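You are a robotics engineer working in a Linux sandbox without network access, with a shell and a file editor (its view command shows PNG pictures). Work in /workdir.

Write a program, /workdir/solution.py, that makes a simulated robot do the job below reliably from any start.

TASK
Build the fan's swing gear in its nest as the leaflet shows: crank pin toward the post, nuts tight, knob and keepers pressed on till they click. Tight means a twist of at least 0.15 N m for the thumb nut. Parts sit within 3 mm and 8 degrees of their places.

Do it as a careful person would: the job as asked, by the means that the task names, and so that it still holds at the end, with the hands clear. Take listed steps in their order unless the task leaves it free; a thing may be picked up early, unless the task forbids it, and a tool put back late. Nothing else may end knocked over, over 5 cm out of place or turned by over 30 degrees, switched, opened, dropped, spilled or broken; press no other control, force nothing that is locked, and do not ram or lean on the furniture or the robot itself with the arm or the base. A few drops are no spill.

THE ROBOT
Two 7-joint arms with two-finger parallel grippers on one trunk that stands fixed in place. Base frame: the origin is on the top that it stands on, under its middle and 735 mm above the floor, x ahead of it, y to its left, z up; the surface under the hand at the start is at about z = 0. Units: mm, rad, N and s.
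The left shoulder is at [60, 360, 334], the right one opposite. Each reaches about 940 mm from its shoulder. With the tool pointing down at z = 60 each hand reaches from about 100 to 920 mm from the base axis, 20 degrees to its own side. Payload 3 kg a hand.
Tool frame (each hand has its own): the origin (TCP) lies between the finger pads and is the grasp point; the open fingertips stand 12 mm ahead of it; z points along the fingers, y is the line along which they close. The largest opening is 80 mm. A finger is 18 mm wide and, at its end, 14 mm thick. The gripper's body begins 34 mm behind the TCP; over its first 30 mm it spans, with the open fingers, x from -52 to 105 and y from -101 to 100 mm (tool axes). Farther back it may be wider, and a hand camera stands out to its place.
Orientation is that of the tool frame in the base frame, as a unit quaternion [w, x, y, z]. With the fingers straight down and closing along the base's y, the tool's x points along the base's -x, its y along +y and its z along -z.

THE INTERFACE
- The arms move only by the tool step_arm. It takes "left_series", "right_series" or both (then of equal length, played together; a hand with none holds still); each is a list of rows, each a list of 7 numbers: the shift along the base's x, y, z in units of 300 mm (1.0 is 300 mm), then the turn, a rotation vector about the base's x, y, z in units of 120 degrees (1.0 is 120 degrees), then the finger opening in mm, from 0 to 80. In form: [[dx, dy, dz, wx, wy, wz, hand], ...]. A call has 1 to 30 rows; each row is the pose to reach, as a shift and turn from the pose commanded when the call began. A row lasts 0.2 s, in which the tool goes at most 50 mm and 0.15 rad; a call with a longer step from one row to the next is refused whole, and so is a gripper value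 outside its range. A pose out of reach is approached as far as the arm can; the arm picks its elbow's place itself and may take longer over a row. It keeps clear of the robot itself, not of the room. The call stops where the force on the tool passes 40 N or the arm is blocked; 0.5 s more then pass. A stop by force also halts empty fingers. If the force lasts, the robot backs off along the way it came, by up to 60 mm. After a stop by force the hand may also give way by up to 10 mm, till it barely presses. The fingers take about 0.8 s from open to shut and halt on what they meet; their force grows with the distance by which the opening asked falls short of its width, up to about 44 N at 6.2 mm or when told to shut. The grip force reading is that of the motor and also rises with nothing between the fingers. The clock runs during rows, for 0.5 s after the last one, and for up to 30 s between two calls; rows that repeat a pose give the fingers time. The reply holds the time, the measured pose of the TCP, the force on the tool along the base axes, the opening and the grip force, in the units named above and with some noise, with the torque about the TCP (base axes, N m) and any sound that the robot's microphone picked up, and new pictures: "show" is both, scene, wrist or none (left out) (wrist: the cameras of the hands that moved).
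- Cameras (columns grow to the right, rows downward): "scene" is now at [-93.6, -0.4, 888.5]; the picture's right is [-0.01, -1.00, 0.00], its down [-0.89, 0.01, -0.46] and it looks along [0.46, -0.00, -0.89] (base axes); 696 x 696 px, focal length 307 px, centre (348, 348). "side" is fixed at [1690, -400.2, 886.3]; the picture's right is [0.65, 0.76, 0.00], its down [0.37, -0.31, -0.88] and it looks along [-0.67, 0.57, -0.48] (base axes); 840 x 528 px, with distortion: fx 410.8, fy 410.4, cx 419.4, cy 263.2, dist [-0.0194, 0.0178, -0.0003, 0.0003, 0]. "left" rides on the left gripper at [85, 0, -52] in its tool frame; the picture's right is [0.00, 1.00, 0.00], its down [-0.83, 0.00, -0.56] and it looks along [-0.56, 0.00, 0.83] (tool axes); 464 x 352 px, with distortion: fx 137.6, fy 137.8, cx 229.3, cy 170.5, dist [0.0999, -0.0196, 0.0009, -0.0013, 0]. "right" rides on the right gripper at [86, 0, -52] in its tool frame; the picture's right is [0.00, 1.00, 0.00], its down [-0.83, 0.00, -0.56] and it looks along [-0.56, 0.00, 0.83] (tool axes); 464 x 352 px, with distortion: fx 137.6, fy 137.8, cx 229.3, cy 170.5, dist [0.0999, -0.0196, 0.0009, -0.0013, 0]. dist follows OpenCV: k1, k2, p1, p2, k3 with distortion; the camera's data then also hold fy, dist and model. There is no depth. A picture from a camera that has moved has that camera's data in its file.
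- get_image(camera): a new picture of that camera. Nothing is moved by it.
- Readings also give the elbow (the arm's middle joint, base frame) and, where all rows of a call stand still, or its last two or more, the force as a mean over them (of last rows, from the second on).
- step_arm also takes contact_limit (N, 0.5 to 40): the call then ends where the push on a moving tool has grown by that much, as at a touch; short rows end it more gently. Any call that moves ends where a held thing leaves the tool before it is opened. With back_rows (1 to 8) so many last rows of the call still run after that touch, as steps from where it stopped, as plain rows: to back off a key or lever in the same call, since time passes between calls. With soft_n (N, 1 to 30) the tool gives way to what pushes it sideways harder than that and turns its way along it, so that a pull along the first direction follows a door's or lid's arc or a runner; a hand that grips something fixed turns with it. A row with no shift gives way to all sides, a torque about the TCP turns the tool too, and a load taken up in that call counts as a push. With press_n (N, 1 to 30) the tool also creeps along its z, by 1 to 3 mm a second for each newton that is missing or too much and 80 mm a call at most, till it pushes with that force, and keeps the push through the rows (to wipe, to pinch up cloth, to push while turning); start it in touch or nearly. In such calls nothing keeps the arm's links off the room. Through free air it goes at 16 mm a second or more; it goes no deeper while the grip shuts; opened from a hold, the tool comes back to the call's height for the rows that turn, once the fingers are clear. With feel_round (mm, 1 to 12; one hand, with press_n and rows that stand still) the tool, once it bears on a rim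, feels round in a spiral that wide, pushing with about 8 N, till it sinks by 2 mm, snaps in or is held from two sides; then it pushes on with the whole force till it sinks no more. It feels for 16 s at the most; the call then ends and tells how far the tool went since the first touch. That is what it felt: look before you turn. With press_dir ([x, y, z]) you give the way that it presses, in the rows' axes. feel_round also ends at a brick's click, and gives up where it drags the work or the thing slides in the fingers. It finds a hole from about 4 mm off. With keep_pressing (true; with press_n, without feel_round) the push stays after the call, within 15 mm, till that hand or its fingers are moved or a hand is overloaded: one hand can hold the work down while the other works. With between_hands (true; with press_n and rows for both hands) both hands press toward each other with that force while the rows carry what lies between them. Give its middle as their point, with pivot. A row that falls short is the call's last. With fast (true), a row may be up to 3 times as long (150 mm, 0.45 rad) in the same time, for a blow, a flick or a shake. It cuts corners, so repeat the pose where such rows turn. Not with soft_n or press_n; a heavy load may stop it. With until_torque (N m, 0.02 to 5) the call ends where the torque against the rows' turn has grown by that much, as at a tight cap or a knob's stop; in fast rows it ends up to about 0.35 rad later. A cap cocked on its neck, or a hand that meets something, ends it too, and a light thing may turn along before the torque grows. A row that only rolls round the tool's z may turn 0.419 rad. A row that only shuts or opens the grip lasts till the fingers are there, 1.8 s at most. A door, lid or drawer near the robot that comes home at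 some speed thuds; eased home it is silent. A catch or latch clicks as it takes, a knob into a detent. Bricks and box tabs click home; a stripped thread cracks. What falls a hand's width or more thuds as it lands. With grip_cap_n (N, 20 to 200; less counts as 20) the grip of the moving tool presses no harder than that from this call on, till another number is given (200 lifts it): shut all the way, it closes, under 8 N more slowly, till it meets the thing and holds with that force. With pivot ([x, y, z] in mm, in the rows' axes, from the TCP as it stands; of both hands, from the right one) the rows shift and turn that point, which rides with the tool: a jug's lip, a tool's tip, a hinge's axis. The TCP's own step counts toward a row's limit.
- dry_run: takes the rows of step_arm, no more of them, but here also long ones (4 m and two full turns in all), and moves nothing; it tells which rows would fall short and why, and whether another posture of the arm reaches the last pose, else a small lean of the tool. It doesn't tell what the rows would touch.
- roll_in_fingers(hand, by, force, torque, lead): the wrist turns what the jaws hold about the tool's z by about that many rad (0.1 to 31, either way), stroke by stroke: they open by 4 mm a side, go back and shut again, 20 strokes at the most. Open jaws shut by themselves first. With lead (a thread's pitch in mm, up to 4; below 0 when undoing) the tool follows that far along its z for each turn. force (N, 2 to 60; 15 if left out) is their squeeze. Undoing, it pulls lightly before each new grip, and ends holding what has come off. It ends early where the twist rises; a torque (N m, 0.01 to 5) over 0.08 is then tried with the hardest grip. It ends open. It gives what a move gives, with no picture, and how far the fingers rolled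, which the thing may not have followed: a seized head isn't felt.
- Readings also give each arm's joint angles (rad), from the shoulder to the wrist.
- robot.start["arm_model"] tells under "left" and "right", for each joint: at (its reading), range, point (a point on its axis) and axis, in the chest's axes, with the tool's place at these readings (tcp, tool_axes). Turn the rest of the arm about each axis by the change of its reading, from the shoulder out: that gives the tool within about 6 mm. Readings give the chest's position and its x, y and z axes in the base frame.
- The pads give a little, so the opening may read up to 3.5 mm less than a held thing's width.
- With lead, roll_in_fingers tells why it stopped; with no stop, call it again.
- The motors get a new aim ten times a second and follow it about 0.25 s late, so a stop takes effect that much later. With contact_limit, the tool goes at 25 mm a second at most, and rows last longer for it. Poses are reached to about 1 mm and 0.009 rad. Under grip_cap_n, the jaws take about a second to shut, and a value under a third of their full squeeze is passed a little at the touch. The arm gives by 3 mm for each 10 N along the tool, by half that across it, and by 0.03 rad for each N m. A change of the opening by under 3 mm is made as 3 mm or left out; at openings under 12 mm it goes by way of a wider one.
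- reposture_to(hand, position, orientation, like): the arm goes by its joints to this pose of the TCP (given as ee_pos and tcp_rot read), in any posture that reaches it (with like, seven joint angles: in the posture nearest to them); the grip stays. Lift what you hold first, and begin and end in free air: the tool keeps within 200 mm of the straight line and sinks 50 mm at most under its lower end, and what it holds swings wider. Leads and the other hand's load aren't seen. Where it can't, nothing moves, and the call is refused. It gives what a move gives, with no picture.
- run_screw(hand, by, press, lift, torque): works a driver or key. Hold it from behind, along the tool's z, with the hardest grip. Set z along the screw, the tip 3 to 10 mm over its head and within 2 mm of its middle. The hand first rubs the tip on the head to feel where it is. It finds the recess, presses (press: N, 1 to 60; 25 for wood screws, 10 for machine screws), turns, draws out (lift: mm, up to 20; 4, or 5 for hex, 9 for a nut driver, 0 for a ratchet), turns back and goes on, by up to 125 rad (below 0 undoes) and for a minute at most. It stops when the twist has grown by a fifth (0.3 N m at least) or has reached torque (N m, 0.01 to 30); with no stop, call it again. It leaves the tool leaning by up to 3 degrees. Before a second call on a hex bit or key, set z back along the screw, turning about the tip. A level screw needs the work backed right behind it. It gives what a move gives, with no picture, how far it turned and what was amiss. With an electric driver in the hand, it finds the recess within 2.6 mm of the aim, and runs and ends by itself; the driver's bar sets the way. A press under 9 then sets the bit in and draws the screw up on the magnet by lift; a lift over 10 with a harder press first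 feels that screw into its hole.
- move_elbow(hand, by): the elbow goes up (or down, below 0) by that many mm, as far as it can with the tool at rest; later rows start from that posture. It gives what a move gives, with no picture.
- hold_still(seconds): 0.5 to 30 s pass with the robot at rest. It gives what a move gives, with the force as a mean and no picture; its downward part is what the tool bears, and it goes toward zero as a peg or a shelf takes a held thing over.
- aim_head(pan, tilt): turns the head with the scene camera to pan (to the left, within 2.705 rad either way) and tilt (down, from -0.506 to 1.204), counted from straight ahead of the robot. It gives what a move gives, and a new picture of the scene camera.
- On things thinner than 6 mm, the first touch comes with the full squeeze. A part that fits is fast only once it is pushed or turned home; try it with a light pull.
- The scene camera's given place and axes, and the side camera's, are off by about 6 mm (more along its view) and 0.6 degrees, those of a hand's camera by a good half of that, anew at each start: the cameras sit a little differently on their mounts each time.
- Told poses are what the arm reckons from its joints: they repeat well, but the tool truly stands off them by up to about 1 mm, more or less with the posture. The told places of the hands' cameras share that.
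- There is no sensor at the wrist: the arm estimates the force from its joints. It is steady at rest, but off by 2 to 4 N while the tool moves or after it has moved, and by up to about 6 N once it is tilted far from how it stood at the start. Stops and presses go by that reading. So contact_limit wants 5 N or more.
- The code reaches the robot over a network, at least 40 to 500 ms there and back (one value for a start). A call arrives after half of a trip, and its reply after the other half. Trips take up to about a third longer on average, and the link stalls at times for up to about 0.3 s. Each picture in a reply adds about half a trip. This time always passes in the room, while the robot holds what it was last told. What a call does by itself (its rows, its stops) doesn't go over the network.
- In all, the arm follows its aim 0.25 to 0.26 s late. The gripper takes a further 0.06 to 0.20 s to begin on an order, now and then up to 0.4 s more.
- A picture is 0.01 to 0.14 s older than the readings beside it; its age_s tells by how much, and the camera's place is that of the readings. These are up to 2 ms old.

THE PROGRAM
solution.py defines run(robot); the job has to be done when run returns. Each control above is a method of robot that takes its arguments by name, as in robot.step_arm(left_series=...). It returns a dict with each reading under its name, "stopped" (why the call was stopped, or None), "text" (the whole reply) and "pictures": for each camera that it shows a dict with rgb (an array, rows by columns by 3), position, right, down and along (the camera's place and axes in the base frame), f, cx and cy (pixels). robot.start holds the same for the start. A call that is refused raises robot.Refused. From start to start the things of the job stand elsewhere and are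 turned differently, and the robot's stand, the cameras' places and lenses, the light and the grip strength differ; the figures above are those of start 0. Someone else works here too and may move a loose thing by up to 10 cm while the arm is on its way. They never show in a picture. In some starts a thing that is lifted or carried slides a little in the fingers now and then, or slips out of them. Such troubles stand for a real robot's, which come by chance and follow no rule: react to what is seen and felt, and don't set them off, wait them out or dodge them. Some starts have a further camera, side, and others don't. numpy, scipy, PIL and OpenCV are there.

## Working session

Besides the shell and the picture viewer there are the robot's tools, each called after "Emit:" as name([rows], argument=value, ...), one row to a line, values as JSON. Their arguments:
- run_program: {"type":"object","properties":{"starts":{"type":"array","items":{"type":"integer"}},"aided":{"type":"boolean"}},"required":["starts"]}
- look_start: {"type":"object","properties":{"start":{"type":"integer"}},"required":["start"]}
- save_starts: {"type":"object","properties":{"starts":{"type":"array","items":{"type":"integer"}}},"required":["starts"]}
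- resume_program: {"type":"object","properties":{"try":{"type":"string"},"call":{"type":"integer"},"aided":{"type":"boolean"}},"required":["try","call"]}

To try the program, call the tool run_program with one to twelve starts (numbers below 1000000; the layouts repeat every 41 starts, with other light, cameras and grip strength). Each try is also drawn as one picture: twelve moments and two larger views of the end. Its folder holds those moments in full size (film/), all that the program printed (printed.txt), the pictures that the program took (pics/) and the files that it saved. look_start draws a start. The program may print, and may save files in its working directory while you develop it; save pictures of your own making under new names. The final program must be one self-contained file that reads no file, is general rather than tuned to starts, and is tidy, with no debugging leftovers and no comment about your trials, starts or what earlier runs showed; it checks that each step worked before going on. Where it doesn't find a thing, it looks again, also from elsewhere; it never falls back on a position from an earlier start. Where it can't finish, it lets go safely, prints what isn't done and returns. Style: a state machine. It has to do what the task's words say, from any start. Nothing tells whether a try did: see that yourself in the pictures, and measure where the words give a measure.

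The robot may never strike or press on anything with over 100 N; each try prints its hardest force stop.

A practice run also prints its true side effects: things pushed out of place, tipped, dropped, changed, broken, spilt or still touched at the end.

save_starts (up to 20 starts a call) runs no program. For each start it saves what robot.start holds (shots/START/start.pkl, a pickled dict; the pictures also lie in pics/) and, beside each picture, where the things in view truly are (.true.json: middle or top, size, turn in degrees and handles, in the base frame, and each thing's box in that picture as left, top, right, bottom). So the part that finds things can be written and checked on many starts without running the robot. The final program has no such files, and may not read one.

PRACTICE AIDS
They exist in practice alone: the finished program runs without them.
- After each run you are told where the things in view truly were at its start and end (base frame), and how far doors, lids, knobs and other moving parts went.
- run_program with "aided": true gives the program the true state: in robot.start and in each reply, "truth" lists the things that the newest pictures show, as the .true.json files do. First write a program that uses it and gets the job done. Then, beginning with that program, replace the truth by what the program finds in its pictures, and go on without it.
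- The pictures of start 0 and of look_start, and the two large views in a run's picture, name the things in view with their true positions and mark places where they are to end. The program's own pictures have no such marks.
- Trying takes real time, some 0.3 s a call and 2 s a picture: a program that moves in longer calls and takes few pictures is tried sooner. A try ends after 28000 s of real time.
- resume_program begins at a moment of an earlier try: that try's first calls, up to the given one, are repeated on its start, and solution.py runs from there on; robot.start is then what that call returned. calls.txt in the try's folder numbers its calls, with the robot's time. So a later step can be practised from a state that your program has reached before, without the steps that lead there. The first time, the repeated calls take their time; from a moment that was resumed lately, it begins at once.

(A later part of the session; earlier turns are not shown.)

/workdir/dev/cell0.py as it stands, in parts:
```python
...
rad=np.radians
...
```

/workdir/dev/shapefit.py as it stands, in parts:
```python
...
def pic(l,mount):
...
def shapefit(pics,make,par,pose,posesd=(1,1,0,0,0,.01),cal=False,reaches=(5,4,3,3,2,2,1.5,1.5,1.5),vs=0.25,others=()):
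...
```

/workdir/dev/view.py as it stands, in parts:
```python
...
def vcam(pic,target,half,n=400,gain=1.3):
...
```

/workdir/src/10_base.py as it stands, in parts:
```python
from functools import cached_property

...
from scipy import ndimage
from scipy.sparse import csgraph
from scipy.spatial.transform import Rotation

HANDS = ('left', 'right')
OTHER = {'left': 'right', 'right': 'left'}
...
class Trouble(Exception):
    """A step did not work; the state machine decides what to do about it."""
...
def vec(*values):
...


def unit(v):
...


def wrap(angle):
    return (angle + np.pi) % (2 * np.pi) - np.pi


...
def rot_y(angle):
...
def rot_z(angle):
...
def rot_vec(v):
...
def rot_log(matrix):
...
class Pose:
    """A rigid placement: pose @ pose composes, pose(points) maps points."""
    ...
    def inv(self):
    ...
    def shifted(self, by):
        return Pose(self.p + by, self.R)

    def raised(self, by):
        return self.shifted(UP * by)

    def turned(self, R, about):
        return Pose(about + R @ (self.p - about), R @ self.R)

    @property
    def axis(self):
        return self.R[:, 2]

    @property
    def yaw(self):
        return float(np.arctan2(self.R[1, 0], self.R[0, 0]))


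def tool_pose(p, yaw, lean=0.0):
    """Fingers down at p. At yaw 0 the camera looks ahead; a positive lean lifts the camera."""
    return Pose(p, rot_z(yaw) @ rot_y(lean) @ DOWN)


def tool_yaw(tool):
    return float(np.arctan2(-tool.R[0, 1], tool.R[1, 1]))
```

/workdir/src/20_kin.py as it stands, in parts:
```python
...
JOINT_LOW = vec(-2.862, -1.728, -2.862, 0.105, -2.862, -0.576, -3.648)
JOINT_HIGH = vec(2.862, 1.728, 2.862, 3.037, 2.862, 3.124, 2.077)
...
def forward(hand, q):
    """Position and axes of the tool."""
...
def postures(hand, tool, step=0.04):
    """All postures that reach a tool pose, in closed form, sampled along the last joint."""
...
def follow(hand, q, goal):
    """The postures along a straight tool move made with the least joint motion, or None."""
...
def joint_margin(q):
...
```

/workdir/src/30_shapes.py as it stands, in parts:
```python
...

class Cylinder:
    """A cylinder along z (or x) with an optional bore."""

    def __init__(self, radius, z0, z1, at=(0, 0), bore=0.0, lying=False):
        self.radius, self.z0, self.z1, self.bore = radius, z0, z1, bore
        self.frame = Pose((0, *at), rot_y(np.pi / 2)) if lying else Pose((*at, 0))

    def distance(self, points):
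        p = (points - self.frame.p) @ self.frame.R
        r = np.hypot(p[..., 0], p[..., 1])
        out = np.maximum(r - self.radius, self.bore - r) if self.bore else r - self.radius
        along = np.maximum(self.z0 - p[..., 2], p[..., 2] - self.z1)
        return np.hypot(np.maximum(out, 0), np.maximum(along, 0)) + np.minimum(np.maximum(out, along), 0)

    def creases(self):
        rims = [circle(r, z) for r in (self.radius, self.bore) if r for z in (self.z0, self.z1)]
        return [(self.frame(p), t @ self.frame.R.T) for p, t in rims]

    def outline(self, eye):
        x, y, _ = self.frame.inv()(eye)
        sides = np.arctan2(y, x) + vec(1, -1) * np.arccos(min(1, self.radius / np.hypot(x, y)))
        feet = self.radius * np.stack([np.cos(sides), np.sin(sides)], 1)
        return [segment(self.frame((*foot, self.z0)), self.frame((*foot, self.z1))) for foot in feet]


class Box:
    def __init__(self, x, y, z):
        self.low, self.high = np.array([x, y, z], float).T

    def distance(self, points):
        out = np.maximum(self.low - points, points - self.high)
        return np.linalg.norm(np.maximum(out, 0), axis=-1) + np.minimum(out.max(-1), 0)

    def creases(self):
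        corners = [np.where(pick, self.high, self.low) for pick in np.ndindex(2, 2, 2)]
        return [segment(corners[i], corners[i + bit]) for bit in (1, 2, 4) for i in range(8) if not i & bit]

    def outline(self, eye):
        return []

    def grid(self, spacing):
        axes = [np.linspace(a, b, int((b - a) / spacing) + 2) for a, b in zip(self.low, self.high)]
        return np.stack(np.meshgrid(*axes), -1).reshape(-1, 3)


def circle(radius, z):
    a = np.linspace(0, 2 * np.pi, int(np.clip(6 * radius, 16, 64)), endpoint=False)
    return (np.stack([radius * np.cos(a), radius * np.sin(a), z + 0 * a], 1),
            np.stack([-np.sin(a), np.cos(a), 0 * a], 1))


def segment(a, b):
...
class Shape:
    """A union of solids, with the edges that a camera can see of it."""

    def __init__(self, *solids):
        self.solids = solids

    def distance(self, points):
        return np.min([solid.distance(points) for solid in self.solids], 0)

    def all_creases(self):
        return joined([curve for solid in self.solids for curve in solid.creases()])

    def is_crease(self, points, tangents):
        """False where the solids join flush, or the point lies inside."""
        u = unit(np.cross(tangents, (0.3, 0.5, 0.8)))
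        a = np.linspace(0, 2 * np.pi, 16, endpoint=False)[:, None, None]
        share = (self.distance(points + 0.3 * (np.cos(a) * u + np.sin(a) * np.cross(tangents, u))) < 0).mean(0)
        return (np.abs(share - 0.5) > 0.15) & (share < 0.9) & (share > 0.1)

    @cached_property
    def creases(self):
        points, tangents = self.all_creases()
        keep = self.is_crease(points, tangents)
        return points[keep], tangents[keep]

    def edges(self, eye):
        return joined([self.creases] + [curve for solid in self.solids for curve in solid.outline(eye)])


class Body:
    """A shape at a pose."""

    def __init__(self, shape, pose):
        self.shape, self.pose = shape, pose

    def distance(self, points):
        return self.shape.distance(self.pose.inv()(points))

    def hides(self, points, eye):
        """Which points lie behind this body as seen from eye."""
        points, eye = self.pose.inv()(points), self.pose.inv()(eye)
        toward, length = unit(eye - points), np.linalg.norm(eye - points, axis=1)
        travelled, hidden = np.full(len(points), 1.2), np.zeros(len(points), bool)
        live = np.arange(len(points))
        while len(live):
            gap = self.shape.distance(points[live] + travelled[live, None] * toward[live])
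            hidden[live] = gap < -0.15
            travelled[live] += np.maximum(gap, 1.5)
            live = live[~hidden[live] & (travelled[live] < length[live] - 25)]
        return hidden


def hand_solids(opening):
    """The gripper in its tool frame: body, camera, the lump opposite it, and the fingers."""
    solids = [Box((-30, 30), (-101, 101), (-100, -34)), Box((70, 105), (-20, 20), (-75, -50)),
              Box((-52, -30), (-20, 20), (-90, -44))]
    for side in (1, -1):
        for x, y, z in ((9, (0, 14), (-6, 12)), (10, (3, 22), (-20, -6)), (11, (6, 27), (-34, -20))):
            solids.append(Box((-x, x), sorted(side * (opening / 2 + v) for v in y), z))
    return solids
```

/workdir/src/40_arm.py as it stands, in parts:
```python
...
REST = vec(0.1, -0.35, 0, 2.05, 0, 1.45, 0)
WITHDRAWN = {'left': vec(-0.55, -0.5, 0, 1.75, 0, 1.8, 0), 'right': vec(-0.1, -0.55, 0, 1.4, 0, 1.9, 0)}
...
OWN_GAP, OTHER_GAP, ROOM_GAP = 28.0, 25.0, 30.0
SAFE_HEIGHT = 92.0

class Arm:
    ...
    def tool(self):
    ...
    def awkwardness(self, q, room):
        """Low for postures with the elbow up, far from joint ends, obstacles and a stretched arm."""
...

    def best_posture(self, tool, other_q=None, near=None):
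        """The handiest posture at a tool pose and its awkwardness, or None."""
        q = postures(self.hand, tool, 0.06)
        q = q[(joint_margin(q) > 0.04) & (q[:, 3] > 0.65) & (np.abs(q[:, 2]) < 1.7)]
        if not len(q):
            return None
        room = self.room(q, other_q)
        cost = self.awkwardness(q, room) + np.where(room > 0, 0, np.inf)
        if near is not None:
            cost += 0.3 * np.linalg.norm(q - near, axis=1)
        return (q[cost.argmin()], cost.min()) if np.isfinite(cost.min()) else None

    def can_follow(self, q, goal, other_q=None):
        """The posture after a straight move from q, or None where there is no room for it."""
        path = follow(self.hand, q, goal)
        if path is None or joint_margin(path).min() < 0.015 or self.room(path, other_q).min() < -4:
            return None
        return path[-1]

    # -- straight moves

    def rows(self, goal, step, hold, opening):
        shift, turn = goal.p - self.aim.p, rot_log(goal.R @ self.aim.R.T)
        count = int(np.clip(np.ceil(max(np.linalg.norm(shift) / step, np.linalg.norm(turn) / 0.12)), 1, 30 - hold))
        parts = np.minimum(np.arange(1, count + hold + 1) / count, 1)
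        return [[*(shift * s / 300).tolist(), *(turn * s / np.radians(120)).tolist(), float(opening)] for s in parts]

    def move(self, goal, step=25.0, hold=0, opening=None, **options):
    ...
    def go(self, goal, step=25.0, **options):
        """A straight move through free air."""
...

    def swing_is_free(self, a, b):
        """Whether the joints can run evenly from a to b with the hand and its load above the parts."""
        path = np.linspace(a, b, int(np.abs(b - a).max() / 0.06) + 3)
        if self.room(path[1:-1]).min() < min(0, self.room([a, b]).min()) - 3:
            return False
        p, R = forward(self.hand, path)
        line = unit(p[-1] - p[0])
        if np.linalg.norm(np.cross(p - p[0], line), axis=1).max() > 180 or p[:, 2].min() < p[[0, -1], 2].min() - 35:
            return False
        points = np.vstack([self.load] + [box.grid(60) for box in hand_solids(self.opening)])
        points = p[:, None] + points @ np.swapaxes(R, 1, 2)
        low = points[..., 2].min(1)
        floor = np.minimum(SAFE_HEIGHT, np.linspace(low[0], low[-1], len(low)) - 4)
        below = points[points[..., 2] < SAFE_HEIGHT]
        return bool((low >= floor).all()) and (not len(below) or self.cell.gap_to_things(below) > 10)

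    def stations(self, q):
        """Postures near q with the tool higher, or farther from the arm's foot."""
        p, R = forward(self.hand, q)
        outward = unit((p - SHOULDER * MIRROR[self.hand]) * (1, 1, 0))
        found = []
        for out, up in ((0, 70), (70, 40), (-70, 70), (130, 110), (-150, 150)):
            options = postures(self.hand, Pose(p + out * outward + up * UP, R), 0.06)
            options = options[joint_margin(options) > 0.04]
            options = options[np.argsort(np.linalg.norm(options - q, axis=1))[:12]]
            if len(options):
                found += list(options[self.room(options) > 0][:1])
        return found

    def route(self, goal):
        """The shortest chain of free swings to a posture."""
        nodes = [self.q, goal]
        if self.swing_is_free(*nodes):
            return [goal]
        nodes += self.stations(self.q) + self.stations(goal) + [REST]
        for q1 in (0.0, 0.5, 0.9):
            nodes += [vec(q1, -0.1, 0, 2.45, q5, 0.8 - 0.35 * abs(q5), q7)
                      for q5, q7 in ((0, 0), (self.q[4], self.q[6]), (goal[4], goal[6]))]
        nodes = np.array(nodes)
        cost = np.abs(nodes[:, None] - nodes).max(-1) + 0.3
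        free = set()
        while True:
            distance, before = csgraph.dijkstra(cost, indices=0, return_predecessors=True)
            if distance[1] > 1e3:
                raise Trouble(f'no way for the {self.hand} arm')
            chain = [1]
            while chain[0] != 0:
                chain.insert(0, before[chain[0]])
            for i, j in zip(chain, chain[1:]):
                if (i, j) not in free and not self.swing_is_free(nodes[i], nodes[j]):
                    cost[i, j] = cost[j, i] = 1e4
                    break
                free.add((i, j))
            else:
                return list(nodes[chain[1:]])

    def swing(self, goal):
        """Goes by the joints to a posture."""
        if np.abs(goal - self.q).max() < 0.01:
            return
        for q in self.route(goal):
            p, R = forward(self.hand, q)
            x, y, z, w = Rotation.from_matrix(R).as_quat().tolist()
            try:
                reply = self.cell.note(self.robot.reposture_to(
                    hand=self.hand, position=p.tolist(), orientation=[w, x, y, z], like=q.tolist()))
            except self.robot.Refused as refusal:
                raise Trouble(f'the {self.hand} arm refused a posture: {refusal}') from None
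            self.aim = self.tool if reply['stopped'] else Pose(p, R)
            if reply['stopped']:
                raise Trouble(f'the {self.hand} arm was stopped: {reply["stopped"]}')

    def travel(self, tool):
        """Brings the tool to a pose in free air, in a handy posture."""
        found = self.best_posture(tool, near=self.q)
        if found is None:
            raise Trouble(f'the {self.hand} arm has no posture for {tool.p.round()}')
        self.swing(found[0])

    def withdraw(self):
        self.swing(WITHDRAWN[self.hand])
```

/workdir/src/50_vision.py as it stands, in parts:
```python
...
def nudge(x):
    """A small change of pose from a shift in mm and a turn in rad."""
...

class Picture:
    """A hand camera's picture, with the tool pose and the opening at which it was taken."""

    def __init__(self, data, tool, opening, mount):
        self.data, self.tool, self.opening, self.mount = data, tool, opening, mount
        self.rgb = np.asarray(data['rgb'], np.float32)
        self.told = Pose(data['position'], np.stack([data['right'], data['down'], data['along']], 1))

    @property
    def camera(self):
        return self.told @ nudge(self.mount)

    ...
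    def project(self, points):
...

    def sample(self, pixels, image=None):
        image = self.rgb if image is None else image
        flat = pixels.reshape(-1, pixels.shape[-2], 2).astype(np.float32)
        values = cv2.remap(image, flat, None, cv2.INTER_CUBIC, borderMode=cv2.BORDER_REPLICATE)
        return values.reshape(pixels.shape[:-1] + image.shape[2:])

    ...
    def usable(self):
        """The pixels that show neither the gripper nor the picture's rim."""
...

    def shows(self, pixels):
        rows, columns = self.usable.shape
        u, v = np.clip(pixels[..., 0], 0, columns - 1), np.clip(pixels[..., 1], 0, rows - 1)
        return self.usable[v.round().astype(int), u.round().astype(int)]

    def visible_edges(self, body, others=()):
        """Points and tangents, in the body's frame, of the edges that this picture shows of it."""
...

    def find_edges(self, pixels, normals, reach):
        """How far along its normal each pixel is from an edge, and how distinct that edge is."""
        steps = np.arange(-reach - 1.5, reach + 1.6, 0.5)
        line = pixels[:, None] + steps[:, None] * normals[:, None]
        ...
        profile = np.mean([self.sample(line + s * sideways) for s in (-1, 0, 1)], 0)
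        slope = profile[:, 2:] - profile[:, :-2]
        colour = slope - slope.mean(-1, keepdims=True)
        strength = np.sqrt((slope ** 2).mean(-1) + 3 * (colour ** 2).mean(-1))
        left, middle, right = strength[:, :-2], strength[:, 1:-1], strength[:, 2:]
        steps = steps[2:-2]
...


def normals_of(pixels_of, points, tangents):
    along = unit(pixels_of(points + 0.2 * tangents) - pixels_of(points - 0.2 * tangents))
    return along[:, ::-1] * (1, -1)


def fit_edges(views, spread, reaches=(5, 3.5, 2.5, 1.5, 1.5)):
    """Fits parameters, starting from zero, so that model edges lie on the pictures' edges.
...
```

View /tmp/m.png

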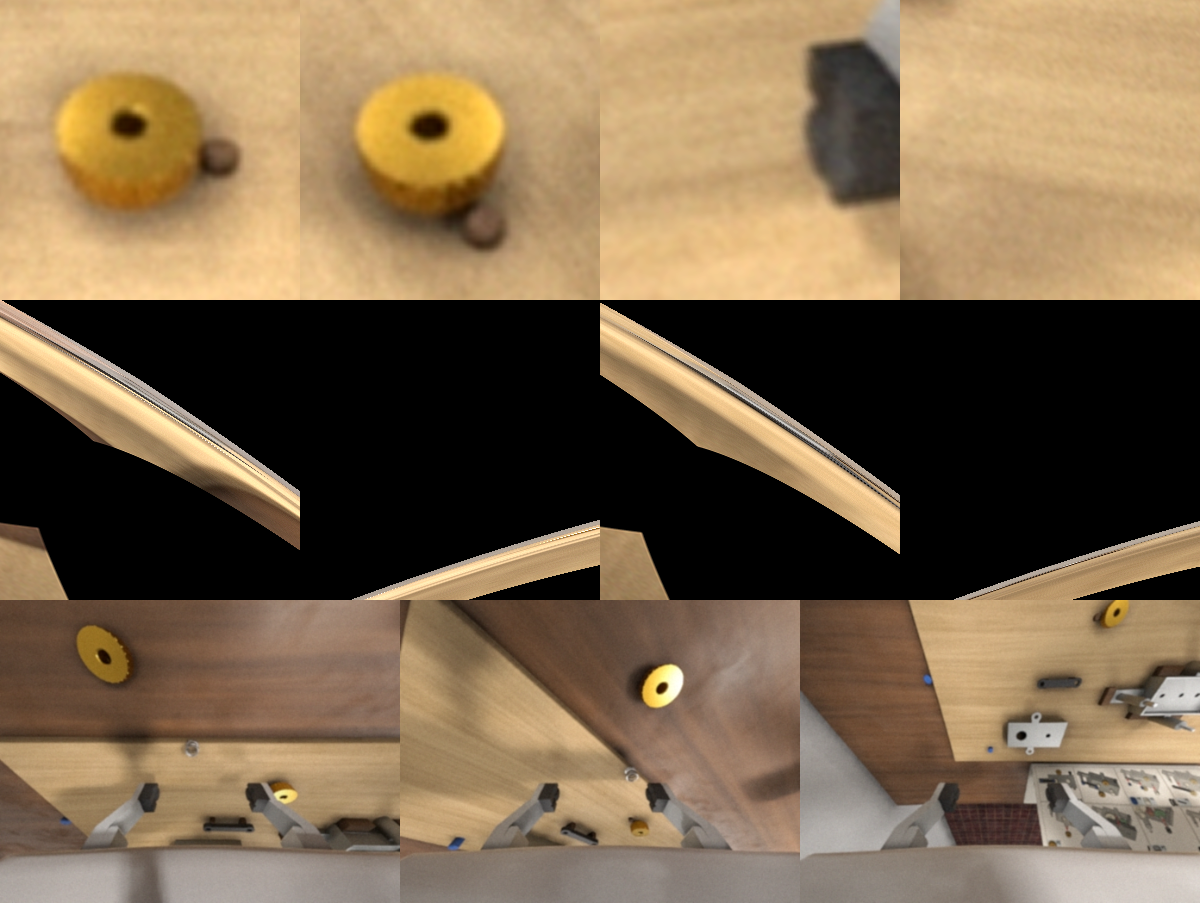

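```bash
cd /workdir; cat > /tmp/a.py <<'E'
exec(open('dev/shapefit.py').read())
np.set_printoptions(precision=6)
L=pickle.load(open('runs/007_start1/log.pkl','rb'))
for l in L[:3]+L[40:42]:
    p=pic(l,np.zeros(6)); d=p.tool.inv()@p.told; print(l['read'][l['cam']+'_tcp_rot'],l['pic']['right'],l['pic']['position'],'|',d.p,np.degrees(rot_log(d.R)))
import json,glob
rows={}
for s in range(20):
    T={}
    for f in sorted(glob.glob(f'shots/{s}/pics/*.true.json')):
        for t in json.load(open(f))['things']: T[(t['name'],tuple(t['centre']))]=t
    b=[t for t in T.values() if t['name']=='swing gear board'][0]['centre']
    out=[]
    for t in T.values():
        rows.setdefault(t['name'],[]).append((s,int(t['centre'][0]-b[0]),int(t['centre'][1]-b[1])))
        if t['name'].split()[-1] in('nut','knob','keeper','spring') or t['tilt']>2 and 'leaf' not in t['name']: out.append(f"{t['name'].split()[-1]}({t['centre'][0]:.0f},{t['centre'][1]:.0f},{t['centre'][2]:.0f}){'T%d'%t['tilt'] if t['tilt'] else ''}")
    print(s,b[:2],' '.join(sorted(out)))
for k,v in rows.items():
    v=np.array(v); print(k,len(v),v[:,1:].min(0),v[:,1:].max(0))
print(rows['gear case lid'])
E
python3 /tmp/a.py
```

```text
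[0.0, -0.001, 1.0, -0.002] [-0.0016  1.     -0.0035] [288.2 -55.4 169.6] | [ 86.199646   0.154398 -54.500709] [-26.728122 -26.691013  87.122787]
[0.001, 0.502, 0.865, -0.001] [ 0.8667  0.4988 -0.0027] [324.6   7.4 169.4] | [ 86.540212  -0.377252 -54.136489] [-26.776577 -26.861536  86.861719]
[0.0, 0.866, 0.5, -0.001] [ 0.8672 -0.4981 -0.0014] [396.6   7.2 169.9] | [ 86.980917   0.366349 -54.451133] [-26.869248 -26.843996  86.933414]
[-0.182, 0.684, -0.682, -0.183] [-1.     -0.0041  0.0029] [ 430.3 -387.4   94.1] | [ 86.859555   0.017997 -53.564143] [-26.878294 -26.673514  87.135305]
[-0.02, 0.973, -0.084, -0.216] [-0.1724 -0.985  -0.0016] [ 534.5 -294.   103.9] | [ 87.287443   0.586943 -53.482967] [-26.79285  -26.749586  87.140156]
0 [360.0, 50.0] keeper(331,-378,6) keeper(477,-273,18) knob(204,-385,9) nut(140,-249,7) nut(259,-103,19)
1 [360.0, -50.0] keeper(363,-436,18) keeper(416,-363,18) knob(189,-345,9) nut(238,-245,19)
2 [360.0, 50.0] keeper(413,-361,18) keeper(440,-315,18) knob(249,-337,21) nut(134,-216,7) nut(299,-178,19)
3 [360.0, 50.0] keeper(415,-362,18) keeper(423,-331,18) knob(241,-353,21) nut(192,-261,11)T57 nut(212,-133,19)
4 [310.0, 100.0] keeper(409,-189,18) knob(206,-209,21) nut(234,-49,19) nut(59,-223,7)Traceback (most recent call last):
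  File "/tmp/a.py", line 12, in <module>
    b=[t for t in T.values() if t['name']=='swing gear board'][0]['centre']
      ~~~~~~~~~~~~~~~~~~~~~~~~~~~~~~~~~~~~~~~~~~~~~~~~~~~~~~~~^^^
IndexError: list index out of range
```

```bash
cd /workdir; sed -i "s/b=\[t for t in T.values() if t\['name'\]=='swing gear board'\]\[0\]\['centre'\]/b=np.array([t for t in T.values() if t['name']=='gear case'][0]['centre'])+[0,18,0]/; s/^for l in L\[:3\].*/for l in []:/" /tmp/a.py; python3 /tmp/a.py
```

```text
0 [360.  50.] keeper(331,-378,6) keeper(477,-273,18) knob(204,-385,9) nut(140,-249,7) nut(259,-103,19)
1 [360. -50.] keeper(363,-436,18) keeper(416,-363,18) knob(189,-345,9) nut(238,-245,19)
2 [360.  50.] keeper(413,-361,18) keeper(440,-315,18) knob(249,-337,21) nut(134,-216,7) nut(299,-178,19)
3 [360.  50.] keeper(415,-362,18) keeper(423,-331,18) knob(241,-353,21) nut(192,-261,11)T57 nut(212,-133,19)
4 [310. 100.] keeper(409,-189,18) knob(206,-209,21) nut(234,-49,19) nut(59,-223,7)Traceback (most recent call last):
  File "/tmp/a.py", line 12, in <module>
    b=np.array([t for t in T.values() if t['name']=='gear case'][0]['centre'])+[0,18,0]
               ~~~~~~~~~~~~~~~~~~~~~~~~~~~~~~~~~~~~~~~~~~~~~~~~~^^^
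IndexError: list index out of range
```

```bash
cd /workdir; ls shots shots/5/pics; sed -i "s/^    b=np.array/    if not any(t['name']=='gear case' for t in T.values()): print(s,'none',len(T)); continue\n    b=np.array/" /tmp/a.py; python3 /tmp/a.py
```

```text
shots:
0
1
10
11
12
13
14
15
16
17
18
19
2
3
4
5
6
7
8
9

shots/5/pics:
000_left.json
000_left.png
000_left.true.json
000_right.json
000_right.png
000_right.true.json
000_scene.json
000_scene.png
000_scene.true.json
000_side.json
000_side.png
000_side.true.json
0 [360.  50.] keeper(331,-378,6) keeper(477,-273,18) knob(204,-385,9) nut(140,-249,7) nut(259,-103,19)
1 [360. -50.] keeper(363,-436,18) keeper(416,-363,18) knob(189,-345,9) nut(238,-245,19)
2 [360.  50.] keeper(413,-361,18) keeper(440,-315,18) knob(249,-337,21) nut(134,-216,7) nut(299,-178,19)
3 [360.  50.] keeper(415,-362,18) keeper(423,-331,18) knob(241,-353,21) nut(192,-261,11)T57 nut(212,-133,19)
4 [310. 100.] keeper(409,-189,18) knob(206,-209,21) nut(234,-49,19) nut(59,-223,7)
5 none 13
6 none 14
7 [360.  50.] keeper(343,-363,18) keeper(420,-307,18) knob(176,-283,9) nut(214,-189,19) nut(276,-361,19)
8 none 11
9 [310.  50.] keeper(312,-281,18) keeper(312,-326,18) knob(190,-333,21) nut(140,-106,9)T32 nut(231,-384,12)T90
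10 [360.   0.] keeper(374,-375,18) keeper(405,-466,6) knob(185,-400,9) nut(215,-251,19) nut(253,-401,19)
11 [360. -50.] keeper(415,-295,18) keeper(471,-333,18) knob(203,-323,21) nut(279,-406,19) nut(294,-182,19)
12 [360. -50.] keeper(429,-393,18) knob(269,-493,9) nut(213,-278,19) nut(276,-343,19)
13 none 12
14 [360. 100.] knob(175,-249,9) nut(255,-297,19) nut(276,-9,19)
15 [ 360. -100.] keeper(367,-411,18) keeper(367,-526,8) knob(212,-471,21) nut(178,-288,12)T90 nut(240,-518,19) spring(244,-303,17)
16 [360.  50.] keeper(349,-421,6) keeper(447,-422,6) knob(218,-230,21) nut(213,-174,19) nut(243,-364,19)
17 [360. -50.] keeper(335,-405,18) keeper(470,-270,18) knob(261,-368,21) nut(293,-313,19)
18 none 12
19 [360.  50.] keeper(410,-312,18) keeper(449,-317,18) knob(251,-255,21) nut(291,-252,19)
worm shaft 15 [-66 170] [-65 170]
clutch spindle 15 [-90 250] [-90 250]
idler gear 15 [-49 229] [130 415]
crank gear 15 [-41 245] [144 419]
worm gear 15 [ -25 -133] [141 217]
gear case lid 15 [  49 -400] [ 121 -224]
swing link 15 [ -25 -200] [ -25 -200]
thumb nut 27 [-251 -434] [ -61 -109]
pull knob 15 [-185 -443] [ -91 -273]
link keeper 26 [ -29 -472] [ 117 -220]
swing gear leaflet 15 [272 -17] [276  15]
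gear case 15 [  0 -18] [  0 -18]
swing gear board 15 [0 0] [0 0]
clutch spring 1 [-116 -203] [-116 -203]
[(0, 70, -225), (1, 70, -225), (2, 77, -265), (3, 75, -289), (4, 49, -400), (7, 82, -260), (9, 99, -283), (10, 121, -306), (11, 71, -376), (12, 61, -224), (14, 112, -312), (15, 111, -279), (16, 76, -274), (17, 86, -340), (19, 54, -291)]
```

```bash
cd /workdir; python3 - <<'E'
import re
s=open('src/30_shapes.py').read()
old=s[s.index('class Box:'):s.index('    def outline(self, eye):\n        return []')]
new='''class Box:
    """A box along the axes, with optional upright holes given as (x, y, radius)."""

    def __init__(self, x, y, z, holes=()):
        self.low, self.high = np.sort(np.array([x, y, z], float)).T
        self.holes = holes

    def distance(self, points):
        out = np.maximum(self.low - points, points - self.high)
        distance = np.linalg.norm(np.maximum(out, 0), axis=-1) + np.minimum(out.max(-1), 0)
        for x, y, radius in self.holes:
            distance = np.maximum(distance, radius - np.hypot(points[..., 0] - x, points[..., 1] - y))
        return distance

    def creases(self):
        corners = [np.where(pick, self.high, self.low) for pick in np.ndindex(2, 2, 2)]
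        sides = [segment(corners[i], corners[i + bit]) for bit in (1, 2, 4) for i in range(8) if not i & bit]
        return sides + [circle(radius, (x, y, self.high[2])) for x, y, radius in self.holes]

'''
s=s.replace(old,new)
old=s[s.index('class Cylinder:'):s.index('class Box:')]
new='''class Cylinder:
    """An upright cylinder with an optional bore."""

    def __init__(self, radius, z0, z1, at=(0, 0), bore=0.0):
        self.radius, self.z0, self.z1, self.at, self.bore = radius, z0, z1, vec(*at), bore

    def distance(self, points):
        r = np.hypot(points[..., 0] - self.at[0], points[..., 1] - self.at[1])
        out = np.maximum(r - self.radius, self.bore - r) if self.bore else r - self.radius
        along = np.maximum(self.z0 - points[..., 2], points[..., 2] - self.z1)
        return np.hypot(np.maximum(out, 0), np.maximum(along, 0)) + np.minimum(np.maximum(out, along), 0)

    def creases(self):
        return [circle(r, (*self.at, z)) for r in (self.radius, self.bore) if r for z in (self.z0, self.z1)]

    def outline(self, eye):
        x, y = eye[:2] - self.at
        sides = np.arctan2(y, x) + vec(1, -1) * np.arccos(self.radius / max(self.radius, np.hypot(x, y)))
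        feet = self.at + self.radius * np.stack([np.cos(sides), np.sin(sides)], 1)
        return [segment((*foot, self.z0), (*foot, self.z1)) for foot in feet]


'''
s=s.replace(old,new)
s=s.replace('''def circle(radius, z):''','''def circle(radius, centre):''').replace('''np.stack([radius * np.cos(a), radius * np.sin(a), z + 0 * a], 1),''','''centre + radius * np.stack([np.cos(a), np.sin(a), 0 * a], 1),''')
s=s.replace('''        return np.stack(np.meshgrid(*axes), -1).reshape(-1, 3)
''','''        points = np.stack(np.meshgrid(*axes), -1).reshape(-1, 3)
        return points[self.distance(points) > -0.01]
''')
s=s.replace('''    def edges(self, eye):''','''    @cached_property
    def centre(self):
        return (self.creases[0].min(0) + self.creases[0].max(0)) / 2

    @cached_property
    def radius(self):
        return np.linalg.norm(self.creases[0] - self.centre, axis=1).max()

    def edges(self, eye):''')
s=s.replace('''    def distance(self, points):
        return self.shape.distance(self.pose.inv()(points))
''','''    @property
    def centre(self):
        return self.pose(self.shape.centre)

    @property
    def points(self):
        return self.pose(self.shape.creases[0])

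    def distance(self, points):
        return self.shape.distance(self.pose.inv()(points))

    def gap(self, points, limit):
        """The least distance to some points, up to a limit."""
        near = points[np.linalg.norm(points - self.centre, axis=1) < self.shape.radius + limit]
        return self.distance(near).min(initial=limit)
''')
s=s.replace('''        live = np.arange(len(points))
''','''        live = np.flatnonzero(np.linalg.norm(np.cross(self.shape.centre - points, toward), axis=1) < self.shape.radius)
''')
s=s.replace("sorted(side * (opening / 2 + v) for v in y)","side * (opening / 2 + vec(*y))")
s+='''

@lru_cache
def hand_points(opening):
    """Points on the gripper's surface, in its tool frame."""
    solids = hand_solids(opening)
    return np.vstack([box.grid(6) for box in solids[:3]] + [box.grid(4) for box in solids[3:]])
'''
open('src/30_shapes.py','w').write(s)
s=open('src/10_base.py').read()
s=s.replace('import cached_property','import cached_property, lru_cache').replace('from scipy.sparse import csgraph\n','')
s=s.replace('''def wrap(angle):''','''def rad(degrees):
    return np.radians(degrees)


def wrap(angle):''')
s+='''

def angle_between(a, b):
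    return float(np.arccos(np.clip(a @ b, -1, 1)))


def cheapest(options, extra_cost, slack=0.3):
    """Branch and bound over (cost, option) pairs. extra_cost(option) gives (more cost, result) or None."""
    best_cost, best = np.inf, None
    for cost, option in sorted(options, key=lambda pair: pair[0]):
        if cost + slack >= best_cost:
            break
        found = extra_cost(option)
        if found is not None and cost + found[0] < best_cost:
            best_cost, best = cost + found[0], found[1]
    return None if best is None else (best_cost, best)
'''
open('src/10_base.py','w').write(s)

s=open('src/40_arm.py').read()
old=s[s.index('    def stations(self, q):'):s.index('    def swing(self, goal):')]
new='''    def route(self, goal):
        """A chain of free swings to a posture, found by growing a random tree from each end."""
        if self.swing_is_free(self.q, goal):
            return [goal]
        random = np.random.default_rng(0)
        trees = [[[self.q]], [[goal]]]
        for attempt in range(3000):
            own, other = trees[attempt % 2], trees[1 - attempt % 2]
            chain = own[random.integers(len(own))]
            toward = REST if random.random() < 0.6 else other[random.integers(len(other))][-1]
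            q = chain[-1] + (toward - chain[-1]) * random.random() * (random.random(7) < 0.7)
            q = np.clip(q + random.normal(0, random.choice([0.05, 0.2, 0.5]), 7), JOINT_LOW + 0.1, JOINT_HIGH - 0.1)
            if q[3] < 0.7 or self.room(q)[0] < 0 or self.lowest(q) < SAFE_HEIGHT:
                continue
            if self.swing_is_free(chain[-1], q):
                own.append(chain + [q])
                match = min(other, key=lambda branch: np.linalg.norm(branch[-1] - q))
                if self.swing_is_free(q, match[-1]):
                    whole = own[-1] + match[::-1]
                    return self.shortened(whole[::-1] if attempt % 2 else whole)
        raise Trouble(f'no way for the {self.hand} arm')

    def shortened(self, chain):
        stops, at = [], 0
        while at < len(chain) - 1:
            at = next((i for i in range(len(chain) - 1, at + 1, -1) if self.swing_is_free(chain[at], chain[i])), at + 1)
            stops.append(chain[at])
        return stops

'''
s=s.replace(old,new)
old=s[s.index('    def swing_is_free(self, a, b):'):s.index('    def route(self, goal):')]
new='''    def outline(self, q):
        """Points round the hand and what it holds, for one or many postures."""
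        p, R = forward(self.hand, q)
        points = np.vstack([self.load] + [box.grid(60) for box in hand_solids(self.opening)])
        return p[..., None, :] + points @ np.swapaxes(R, -1, -2)

    def lowest(self, q):
        return self.outline(q)[..., 2].min(-1)

    def swing_is_free(self, a, b):
        """Whether the joints can run evenly from a to b with the hand and its load above the parts."""
        path = np.linspace(a, b, int(np.abs(b - a).max() / 0.06) + 3)
        p = forward(self.hand, path)[0]
        if np.linalg.norm(np.cross(p - p[0], unit(p[-1] - p[0])), axis=1).max() > 180:
            return False
        low = self.lowest(path)
        if p[:, 2].min() < p[[0, -1], 2].min() - 35 or low.min() < min(SAFE_HEIGHT, low[0], low[-1]) - 6:
            return False
        room = self.room(path)
        return room.min() >= min(0, room[0], room[-1]) - 3

'''
s=s.replace(old,new)
s=s.replace('SAFE_HEIGHT = 92.0','SAFE_HEIGHT = 100.0')
s=s.replace('''    def travel(self, tool):
        """Brings the tool to a pose in free air, in a handy posture."""
        found = self.best_posture(tool, near=self.q)
        if found is None:
            raise Trouble(f'the {self.hand} arm has no posture for {tool.p.round()}')
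        self.swing(found[0])

    def withdraw(self):
        self.swing(WITHDRAWN[self.hand])
''','''    def rise(self):
        """Lifts the hand and what it holds above everything on the table."""
        missing = SAFE_HEIGHT - self.lowest(self.q)
        if missing > 3:
            self.go(self.aim.raised(missing))

    def withdraw(self):
        self.rise()
        self.swing(WITHDRAWN[self.hand])

    def travel(self, goal):
        """Goes to a posture over the table, after the other arm has made way."""
        self.other.withdraw()
        self.rise()
        self.swing(goal)
''')
s=s.replace("if np.abs(goal - self.q).max() < 0.01:","if np.abs(goal - self.q).max() < 0.02:")
s=s.replace("self.aim = self.tool if reply['stopped'] else Pose(p, R)","self.aim = self.tool if reply['stopped'] else Pose(p, R)")
old=s[s.index('    def best_posture('):s.index('    # -- straight moves')]
new='''    def posture_for(self, tool, rise=0.0):
        """The handiest way to reach a pose straight down from `rise` above it: (cost, posture up there), or None."""
        other_q = WITHDRAWN[OTHER[self.hand]]
        q = postures(self.hand, tool, 0.08)
        q = q[(joint_margin(q) > 0.04) & (q[:, 3] > 0.65) & (np.abs(q[:, 2]) < 1.7)]
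        if not len(q):
            return None
        room = self.room(q, other_q)
        cost = self.awkwardness(q, room) + np.where(room > 0, 0, np.inf)
        cost += 0.05 * np.linalg.norm(q - self.q, axis=1)
        path = follow(self.hand, q[cost.argmin()], tool.raised(rise)) if np.isfinite(cost.min()) else None
        if path is None or joint_margin(path).min() < 0.015 or self.room(path, other_q).min() < -4:
            return None
        return max(cost.min() - 0.6, 0), path[-1]

'''
s=s.replace(old,new)
open('src/40_arm.py','w').write(s)

s=open('src/50_vision.py').read()
old=s[s.index('class Picture:'):s.index('    @property\n    def camera')]
new='''def camera_pose(data):
    axes = np.stack([data['right'], data['down'], data['along']], 1)
    return Pose(data['position'], Rotation.from_matrix(axes).as_matrix())


class Lens:
    """A hand camera: where it is told to sit on the tool, and the correction found for that."""

    def __init__(self, data, tool):
        self.on_tool = tool.inv() @ camera_pose(data)
        self.error = np.zeros(6)
        self.board_colour = np.ones(3)


class Picture:
    """A hand camera's picture, with the tool pose and the opening at which it was taken."""

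    def __init__(self, data, lens, opening):
        self.data, self.lens, self.opening = data, lens, opening
        self.rgb = np.asarray(data['rgb'], np.float32)
        self.told = camera_pose(data)
        self.tool = self.told @ lens.on_tool.inv()

'''
s=s.replace(old,new).replace('nudge(self.mount)','nudge(self.lens.error)')
s=s.replace('''    def sample(self, pixels''','''    def cast(self, pixels, height):
        """The points at a height that the pixels look at."""
        data, camera = self.data, self.camera
        matrix = np.array([[data['f'], 0, data['cx']], [0, data.get('fy', data['f']), data['cy']], [0, 0, 1]])
        flat = cv2.undistortPoints(np.reshape(pixels, (-1, 1, 2)).astype(float), matrix, vec(*data['dist']))[:, 0]
        rays = np.c_[flat, np.ones(len(flat))] @ camera.R.T
        return camera.p + rays * (height - camera.p[2]) / np.minimum(rays[:, 2:], -0.02)

    def sample(self, pixels''')
s=s.replace('''    def find_edges(self''','''    @cached_property
    def edge_maps(self):
        """For eight directions, how clearly an edge runs that way at or next to each pixel."""
        smooth = cv2.GaussianBlur(self.rgb, (0, 0), 0.6)
        du, dv = (cv2.Sobel(smooth, cv2.CV_32F, *order, ksize=1) for order in ((1, 0), (0, 1)))
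        across = [contrast(dv * np.cos(a) - du * np.sin(a)) for a in np.arange(8) * np.pi / 8]
        maps = [np.clip((across[i] - across[(i + 4) % 8] - 3) / 12, 0, 1).astype(np.float32) for i in range(8)]
        return np.array([(cv2.GaussianBlur(m, (0, 0), 0.8) - 0.3) * self.usable for m in maps])

    def edge_scores(self, points, tangents, shifts):
        """How well model edges, given in the base frame, meet the picture's edges for each shift."""
        scores = []
        for some in np.array_split(shifts, len(shifts) * len(points) // 300000 + 1):
            pixels = self.project(points + some[:, None])
            along = self.project(points + 0.5 * tangents + some[:, None]) - pixels
            direction = np.round(np.arctan2(along[..., 1], along[..., 0]) * 8 / np.pi).astype(int) % 8
            scores.append(self.edge_maps[(direction, *self.indices(pixels))].sum(1))
        return np.concatenate(scores)

    def find_edges(self''')
s=s.replace('''    def shows(self, pixels):
        rows, columns = self.usable.shape
        u, v = np.clip(pixels[..., 0], 0, columns - 1), np.clip(pixels[..., 1], 0, rows - 1)
        return self.usable[v.round().astype(int), u.round().astype(int)]
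''','''    def indices(self, pixels):
        rows, columns = self.rgb.shape[:2]
        whole = np.clip(pixels, 0, (columns - 1, rows - 1)).round().astype(int)
        return whole[..., 1], whole[..., 0]

    def shows(self, pixels):
        return self.usable[self.indices(pixels)]
''')
s=s.replace('''        slope = profile[:, 2:] - profile[:, :-2]
        colour = slope - slope.mean(-1, keepdims=True)
        strength = np.sqrt((slope ** 2).mean(-1) + 3 * (colour ** 2).mean(-1))
''','''        strength = contrast(profile[:, 2:] - profile[:, :-2])
''')
s=s.replace('''def normals_of(''','''def contrast(slope):
    """The size of a colour difference, with changes of hue counted more than those of brightness."""
    hue = slope - slope.mean(-1, keepdims=True)
    return np.sqrt((slope ** 2).mean(-1) + 3 * (hue ** 2).mean(-1))


def lattice(x, y, z, step):
    """Shifts up to x, y and z either way."""
    axes = [np.arange(-(size // step), size // step + 1) * step for size in (x, y, z)]
    return np.stack(np.meshgrid(*axes), -1).reshape(-1, 3).astype(float)


def normals_of(''')
s+='''

def fit_body(body, pictures, spread, others=(), axes=np.eye(3), reaches=(4, 3, 2, 1.5, 1.5)):
    """The pose at which a body best meets the pictures' edges, and the share of its edges found there.

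    spread gives how far it may be shifted along, and turned about, the given axes.
    """
    def moved(x):
        return body.pose.turned(rot_vec(axes @ x[3:]), body.centre).shifted(axes @ x[:3])

    views = [(picture, *picture.visible_edges(body, others), lambda x, to=picture.camera.inv(): to @ moved(x))
             for picture in pictures]
    x, support = fit_edges(views, spread, reaches)
    return moved(x), support
'''
open('src/50_vision.py','w').write(s)
E
cat > src/35_parts.py <<'E'


# ---------------------------------------------------------------- the parts
# The board's frame has its origin in the middle of the board's top; the case's frame is the same while
# the case sits in its nest. The post is toward -y. Each round part has its axis along its own z.

BOARD_TOP = 12.0
SPINDLE_Y, AXLE_Y, CRANK_Y, POST_Y, SLOT_Y, STUD_X, CRANK_THROW = 32.0, 6.0, -24.0, -88.0, 51.4, 41.0, 7.0
SIDES = (1, -1)

CASE = Shape(
    Box((-29, 29), (-53, 63), (0, 12), holes=[(0, y, 2.7) for y in (SPINDLE_Y, AXLE_Y, CRANK_Y)]),
    Box((-29, 29), (-53, -50), (12, 26)), Box((-29, 29), (60, 63), (12, 26)), Box((-11, 11), (-99, -53), (0, 8)),
    Cylinder(6, 8, 52, (0, POST_Y)), Cylinder(2.9, 52, 66, (0, POST_Y)),
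    *[Box((26 * s, 29 * s), y, (12, top)) for s in SIDES
      for y, top in (((-53, 46.9), 26), ((46.9, 55.9), 17.2), ((55.9, 63), 26))],
    *[Cylinder(r, z0, z1, (STUD_X * s, 0)) for s in SIDES for r, z0, z1 in ((8, 0, 45), (2.7, 45, 61))])
FIXTURES = [
    Shape(Box((-20, 20), (63.5, 77), (0, 10)), Box((-15, 15), (-113, -99.5), (0, 10)),
          *[Box((29.5 * s, 43 * s), y, (0, 10)) for s in SIDES for y in ((-50, -18), (8, 40))]),
    Shape(*[Box((x - 1, x + 1), (158, 182), (0, 12)) for x in (-88, -31)]),
    *[Shape(Box((x - 13, x + 13), (y - 13, y + 13), (0, 9))) for x, y in ((-90, 250), (-90, 320), (35, 240))],
    Shape(*[Box((-33, -17), (y - 4, y + 4), (0, 8)) for y in (-180, -220)]),
    Shape(Cylinder(3.5, 0, 6, (-100, -170)))]
BOARD = Shape(Box((-160, 160), (-420, 420), (-BOARD_TOP, 0)))
BOARD_SIDES = Shape(Box((-160, 160), (-420, 420), (-30, -7)))
LEAFLET, LEAFLET_PLACE = Shape(Box((0, 200), (-228, 228), (0, 305))), Pose((171, 0, -BOARD_TOP), rot_y(rad(29)))


class Kind:
    """A kind of part.

    grip is the point that goes between the pads and width what they close on. entry is how far above its
    seat the part first meets anything. sides are the headings from which it can be gripped (None: any),
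    and fits the turns about its z that leave it looking the same (None: any).
    """

    def __init__(self, name, colour, solids, grip, width, entry, sides=None, fits=None, two_ended=False, home=None):
        self.name, self.colour, self.shape = name, colour, Shape(*solids)
        self.grip, self.width, self.entry = vec(*grip), width, entry
        self.sides, self.fits, self.two_ended, self.home = sides, fits, two_ended, home


ALONG_X, ALONG_Y = rot_y(np.pi / 2), rot_z(-np.pi / 2)
SHAFT = Kind('worm shaft', 'grey', [Cylinder(6.8, -47, -31.5), Cylinder(3.8, -31.5, 36), Cylinder(5.5, -24, 24)],
             (0, 0, -41), 14, 11, home=Pose((-60, 170, 14), ALONG_X))
AXLE = Kind('idler axle', 'brass', [Cylinder(2.7, 0, 38.6)],
            (0, 0, 30), 5.5, 9, two_ended=True, home=Pose((-90, 320, 0)))
SPINDLE = Kind('clutch spindle', 'grey',
               [Cylinder(2.7, 0, 9), Cylinder(7.7, 9, 15), Cylinder(3.9, 15, 54.5), Cylinder(2.7, 54.5, 63)],
               (0, 0, 42), 8, 9, home=Pose((-90, 250, 0)))
IDLER = Kind('idler gear', 'red', [Cylinder(18, 0, 6.2, bore=2.9), Cylinder(8.1, 6.2, 22.3, bore=2.9)],
             (0, 0, 18), 16, 30)
CRANK = Kind('crank gear', 'grey',
             [Cylinder(2.7, 0, 16), Cylinder(22.2, 16, 22), Cylinder(5.8, 22, 39.5), Cylinder(10.9, 39.5, 49.5),
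              Cylinder(2.7, 49.5, 63.3, (CRANK_THROW, 0))],
             (0, 0, 43.5), 22, 15, fits=[0])
WORM_GEAR = Kind('worm gear', 'green', [Cylinder(14.1, 0, 6.1, bore=3.9), Cylinder(7.6, 6.1, 15.6, bore=3.9)],
                 (0, 0, 14), 15, 48)
SPRING = Kind('clutch spring', 'grey', [Cylinder(6.5, 0, 10, bore=5)], (0, 0, 8), 13, 32, two_ended=True)
LID = Kind('lid', 'grey',
           [Box((-63, 53), (-29, 29), (19, 22), holes=[(-SPINDLE_Y, 0, 4.6), (-CRANK_Y, 0, 11.7)]),
            Box((-63, -60), (-29, 29), (0, 19)), Box((50, 53), (-29, 29), (0, 19)),
            *[Box((-63, 53), (26 * s, 29 * s), (0, 19)) for s in SIDES],
            *[Box((-7, 7), (29 * s, 36 * s), (19, 22)) for s in SIDES],
            *[Cylinder(9, 19, 22, (0, STUD_X * s), bore=4.1) for s in SIDES]],
           (-23, 0, 13), 58, 21, sides=[0, 180], fits=[0])
NUT = Kind('thumb nut', 'brass', [Cylinder(6, 0, 4, bore=3.4), Cylinder(12.6, 4, 13, bore=3.4)], (0, 0, 9), 24.5, 13)
LINK = Kind('link', 'dark',
            [Box((-23.5, 23.5), (-6, 6), (0, 5)), *[Cylinder(7.5, 0, 5, (28.5 * s, 0), bore=3.8) for s in SIDES]],
            (0, 0, 4.5), 12, 14, sides=[0, 180], fits=[0, 180], two_ended=True, home=Pose((-25, -200, 8), ALONG_Y))
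KNOB = Kind('pull knob', 'grey', [Cylinder(10, 0, 6, bore=3), Cylinder(10, 6, 18)], (0, 0, 11), 20, 9)
KEEPER = Kind('keeper', 'blue', [Cylinder(6.5, 0, 6, bore=3), Cylinder(6.5, 6, 12)], (0, 0, 8), 13, 9)

# The leaflet's steps: each part and its seat in the case's frame.
STEPS = [(SHAFT, Pose((0, SLOT_Y, 21), ALONG_X)),
         (AXLE, Pose((0, AXLE_Y, 3))), (SPINDLE, Pose((0, SPINDLE_Y, 3))),
         (IDLER, Pose((0, AXLE_Y, 12))),
         (CRANK, Pose((0, CRANK_Y, 3), ALONG_Y)), (WORM_GEAR, Pose((0, SPINDLE_Y, 18))),
         (SPRING, Pose((0, SPINDLE_Y, 34))),
         (LID, Pose((0, 0, 26), ALONG_Y)),
         (NUT, Pose((STUD_X, 0, 48))), (NUT, Pose((-STUD_X, 0, 48))),
         (LINK, Pose((0, (CRANK_Y - CRANK_THROW + POST_Y) / 2, 52.3), ALONG_Y)),
         (KNOB, Pose((0, SPINDLE_Y, 57.5))),
         (KEEPER, Pose((0, CRANK_Y - CRANK_THROW, 57.3))), (KEEPER, Pose((0, POST_Y, 57.3)))]


class Part(Body):
    def __init__(self, kind, pose):
        super().__init__(kind.shape, pose)
        self.kind = kind
E
cat > dev/load.py <<'E'
import glob,pickle,sys,time
for f in sorted(glob.glob('/workdir/src/*.py')): exec(compile(open(f).read(),f,'exec'))
sys.path.insert(0,'/workdir/dev')
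import view as V
np.set_printoptions(precision=2,suppress=True,linewidth=200)
def q2R(q): return Rotation.from_quat([q[1],q[2],q[3],q[0]]).as_matrix()
def overlay(p,B,half,n=400,centre=None,gain=1.1,dots=True):
    c=p.camera; d={**p.data,'position':c.p,'right':c.R[:,0],'down':c.R[:,1],'along':c.R[:,2]}
    Bs=B if isinstance(B,list) else [B]
    im,f=V.vcam(d,Bs[0].centre if centre is None else centre,half,n,gain)
    for b in Bs if dots else ():
        for u in f(b.pose(p.visible_edges(b,[o for o in Bs if o is not b])[0])): cv2.circle(im,tuple(np.clip((u*16),-1e6,1e6).astype(int).tolist()),10,(255,0,255),-1,cv2.LINE_AA,4)
    return im[:n,:n]
E
cat > /tmp/a.py <<'E'
exec(open('dev/load.py').read())
L=pickle.load(open('runs/007_start1/log.pkl','rb')); S=pickle.load(open('shots/1/start.pkl','rb'))
lens={h:Lens(S['pictures'][h],Pose(S[h+'_ee_pos'],q2R(S[h+'_tcp_rot']))) for h in HANDS}
for h in HANDS: print(lens[h].on_tool.p); lens[h].error=np.load(f'/tmp/mount{h[0].upper()}.npy')
P=[Picture(l['pic'],lens[l['cam']],l['read'][l['cam']+'_grip_width']) for l in L]
site=Pose((360.2,-49.8,12.3)); F=[Body(f,site) for f in FIXTURES]
ims=[overlay(P[25],F[4],30),overlay(P[27],F[4],30),overlay(P[50],F[6],20),overlay(P[51],F[6],20),overlay(P[44],[F[5],Part(LINK,site@LINK.home)],45),overlay(P[47],[F[5],Part(LINK,site@LINK.home)],45),overlay(P[15],[Part(SHAFT,site@SHAFT.home),F[1]],50),overlay(P[41],Part(LID,Pose((430.2,-280,12.3),ALONG_Y)),75)]
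cv2.imwrite('/tmp/m.png',V.grid(ims,4))
print(fit_body(F[4],P[25:30],(5,5,0,0,0,0),[Part(CRANK,Pose((361.3,212.2,12.3)))],reaches=(9,7,5,3,2))[0].p-site.p)
t=time.time();print(fit_body(Body(CASE,site),P[:1],(1,1,1,0,0,.01),F)[0].p,time.time()-t)
E
python3 /tmp/a.py
```

```text
[ 86.2  -0.2 -54.1]
[ 86.4  -0.4 -53.3]
[-5.01 -0.3   0.  ]
[360.16 -49.92  12.41] 0.11214566230773926
```

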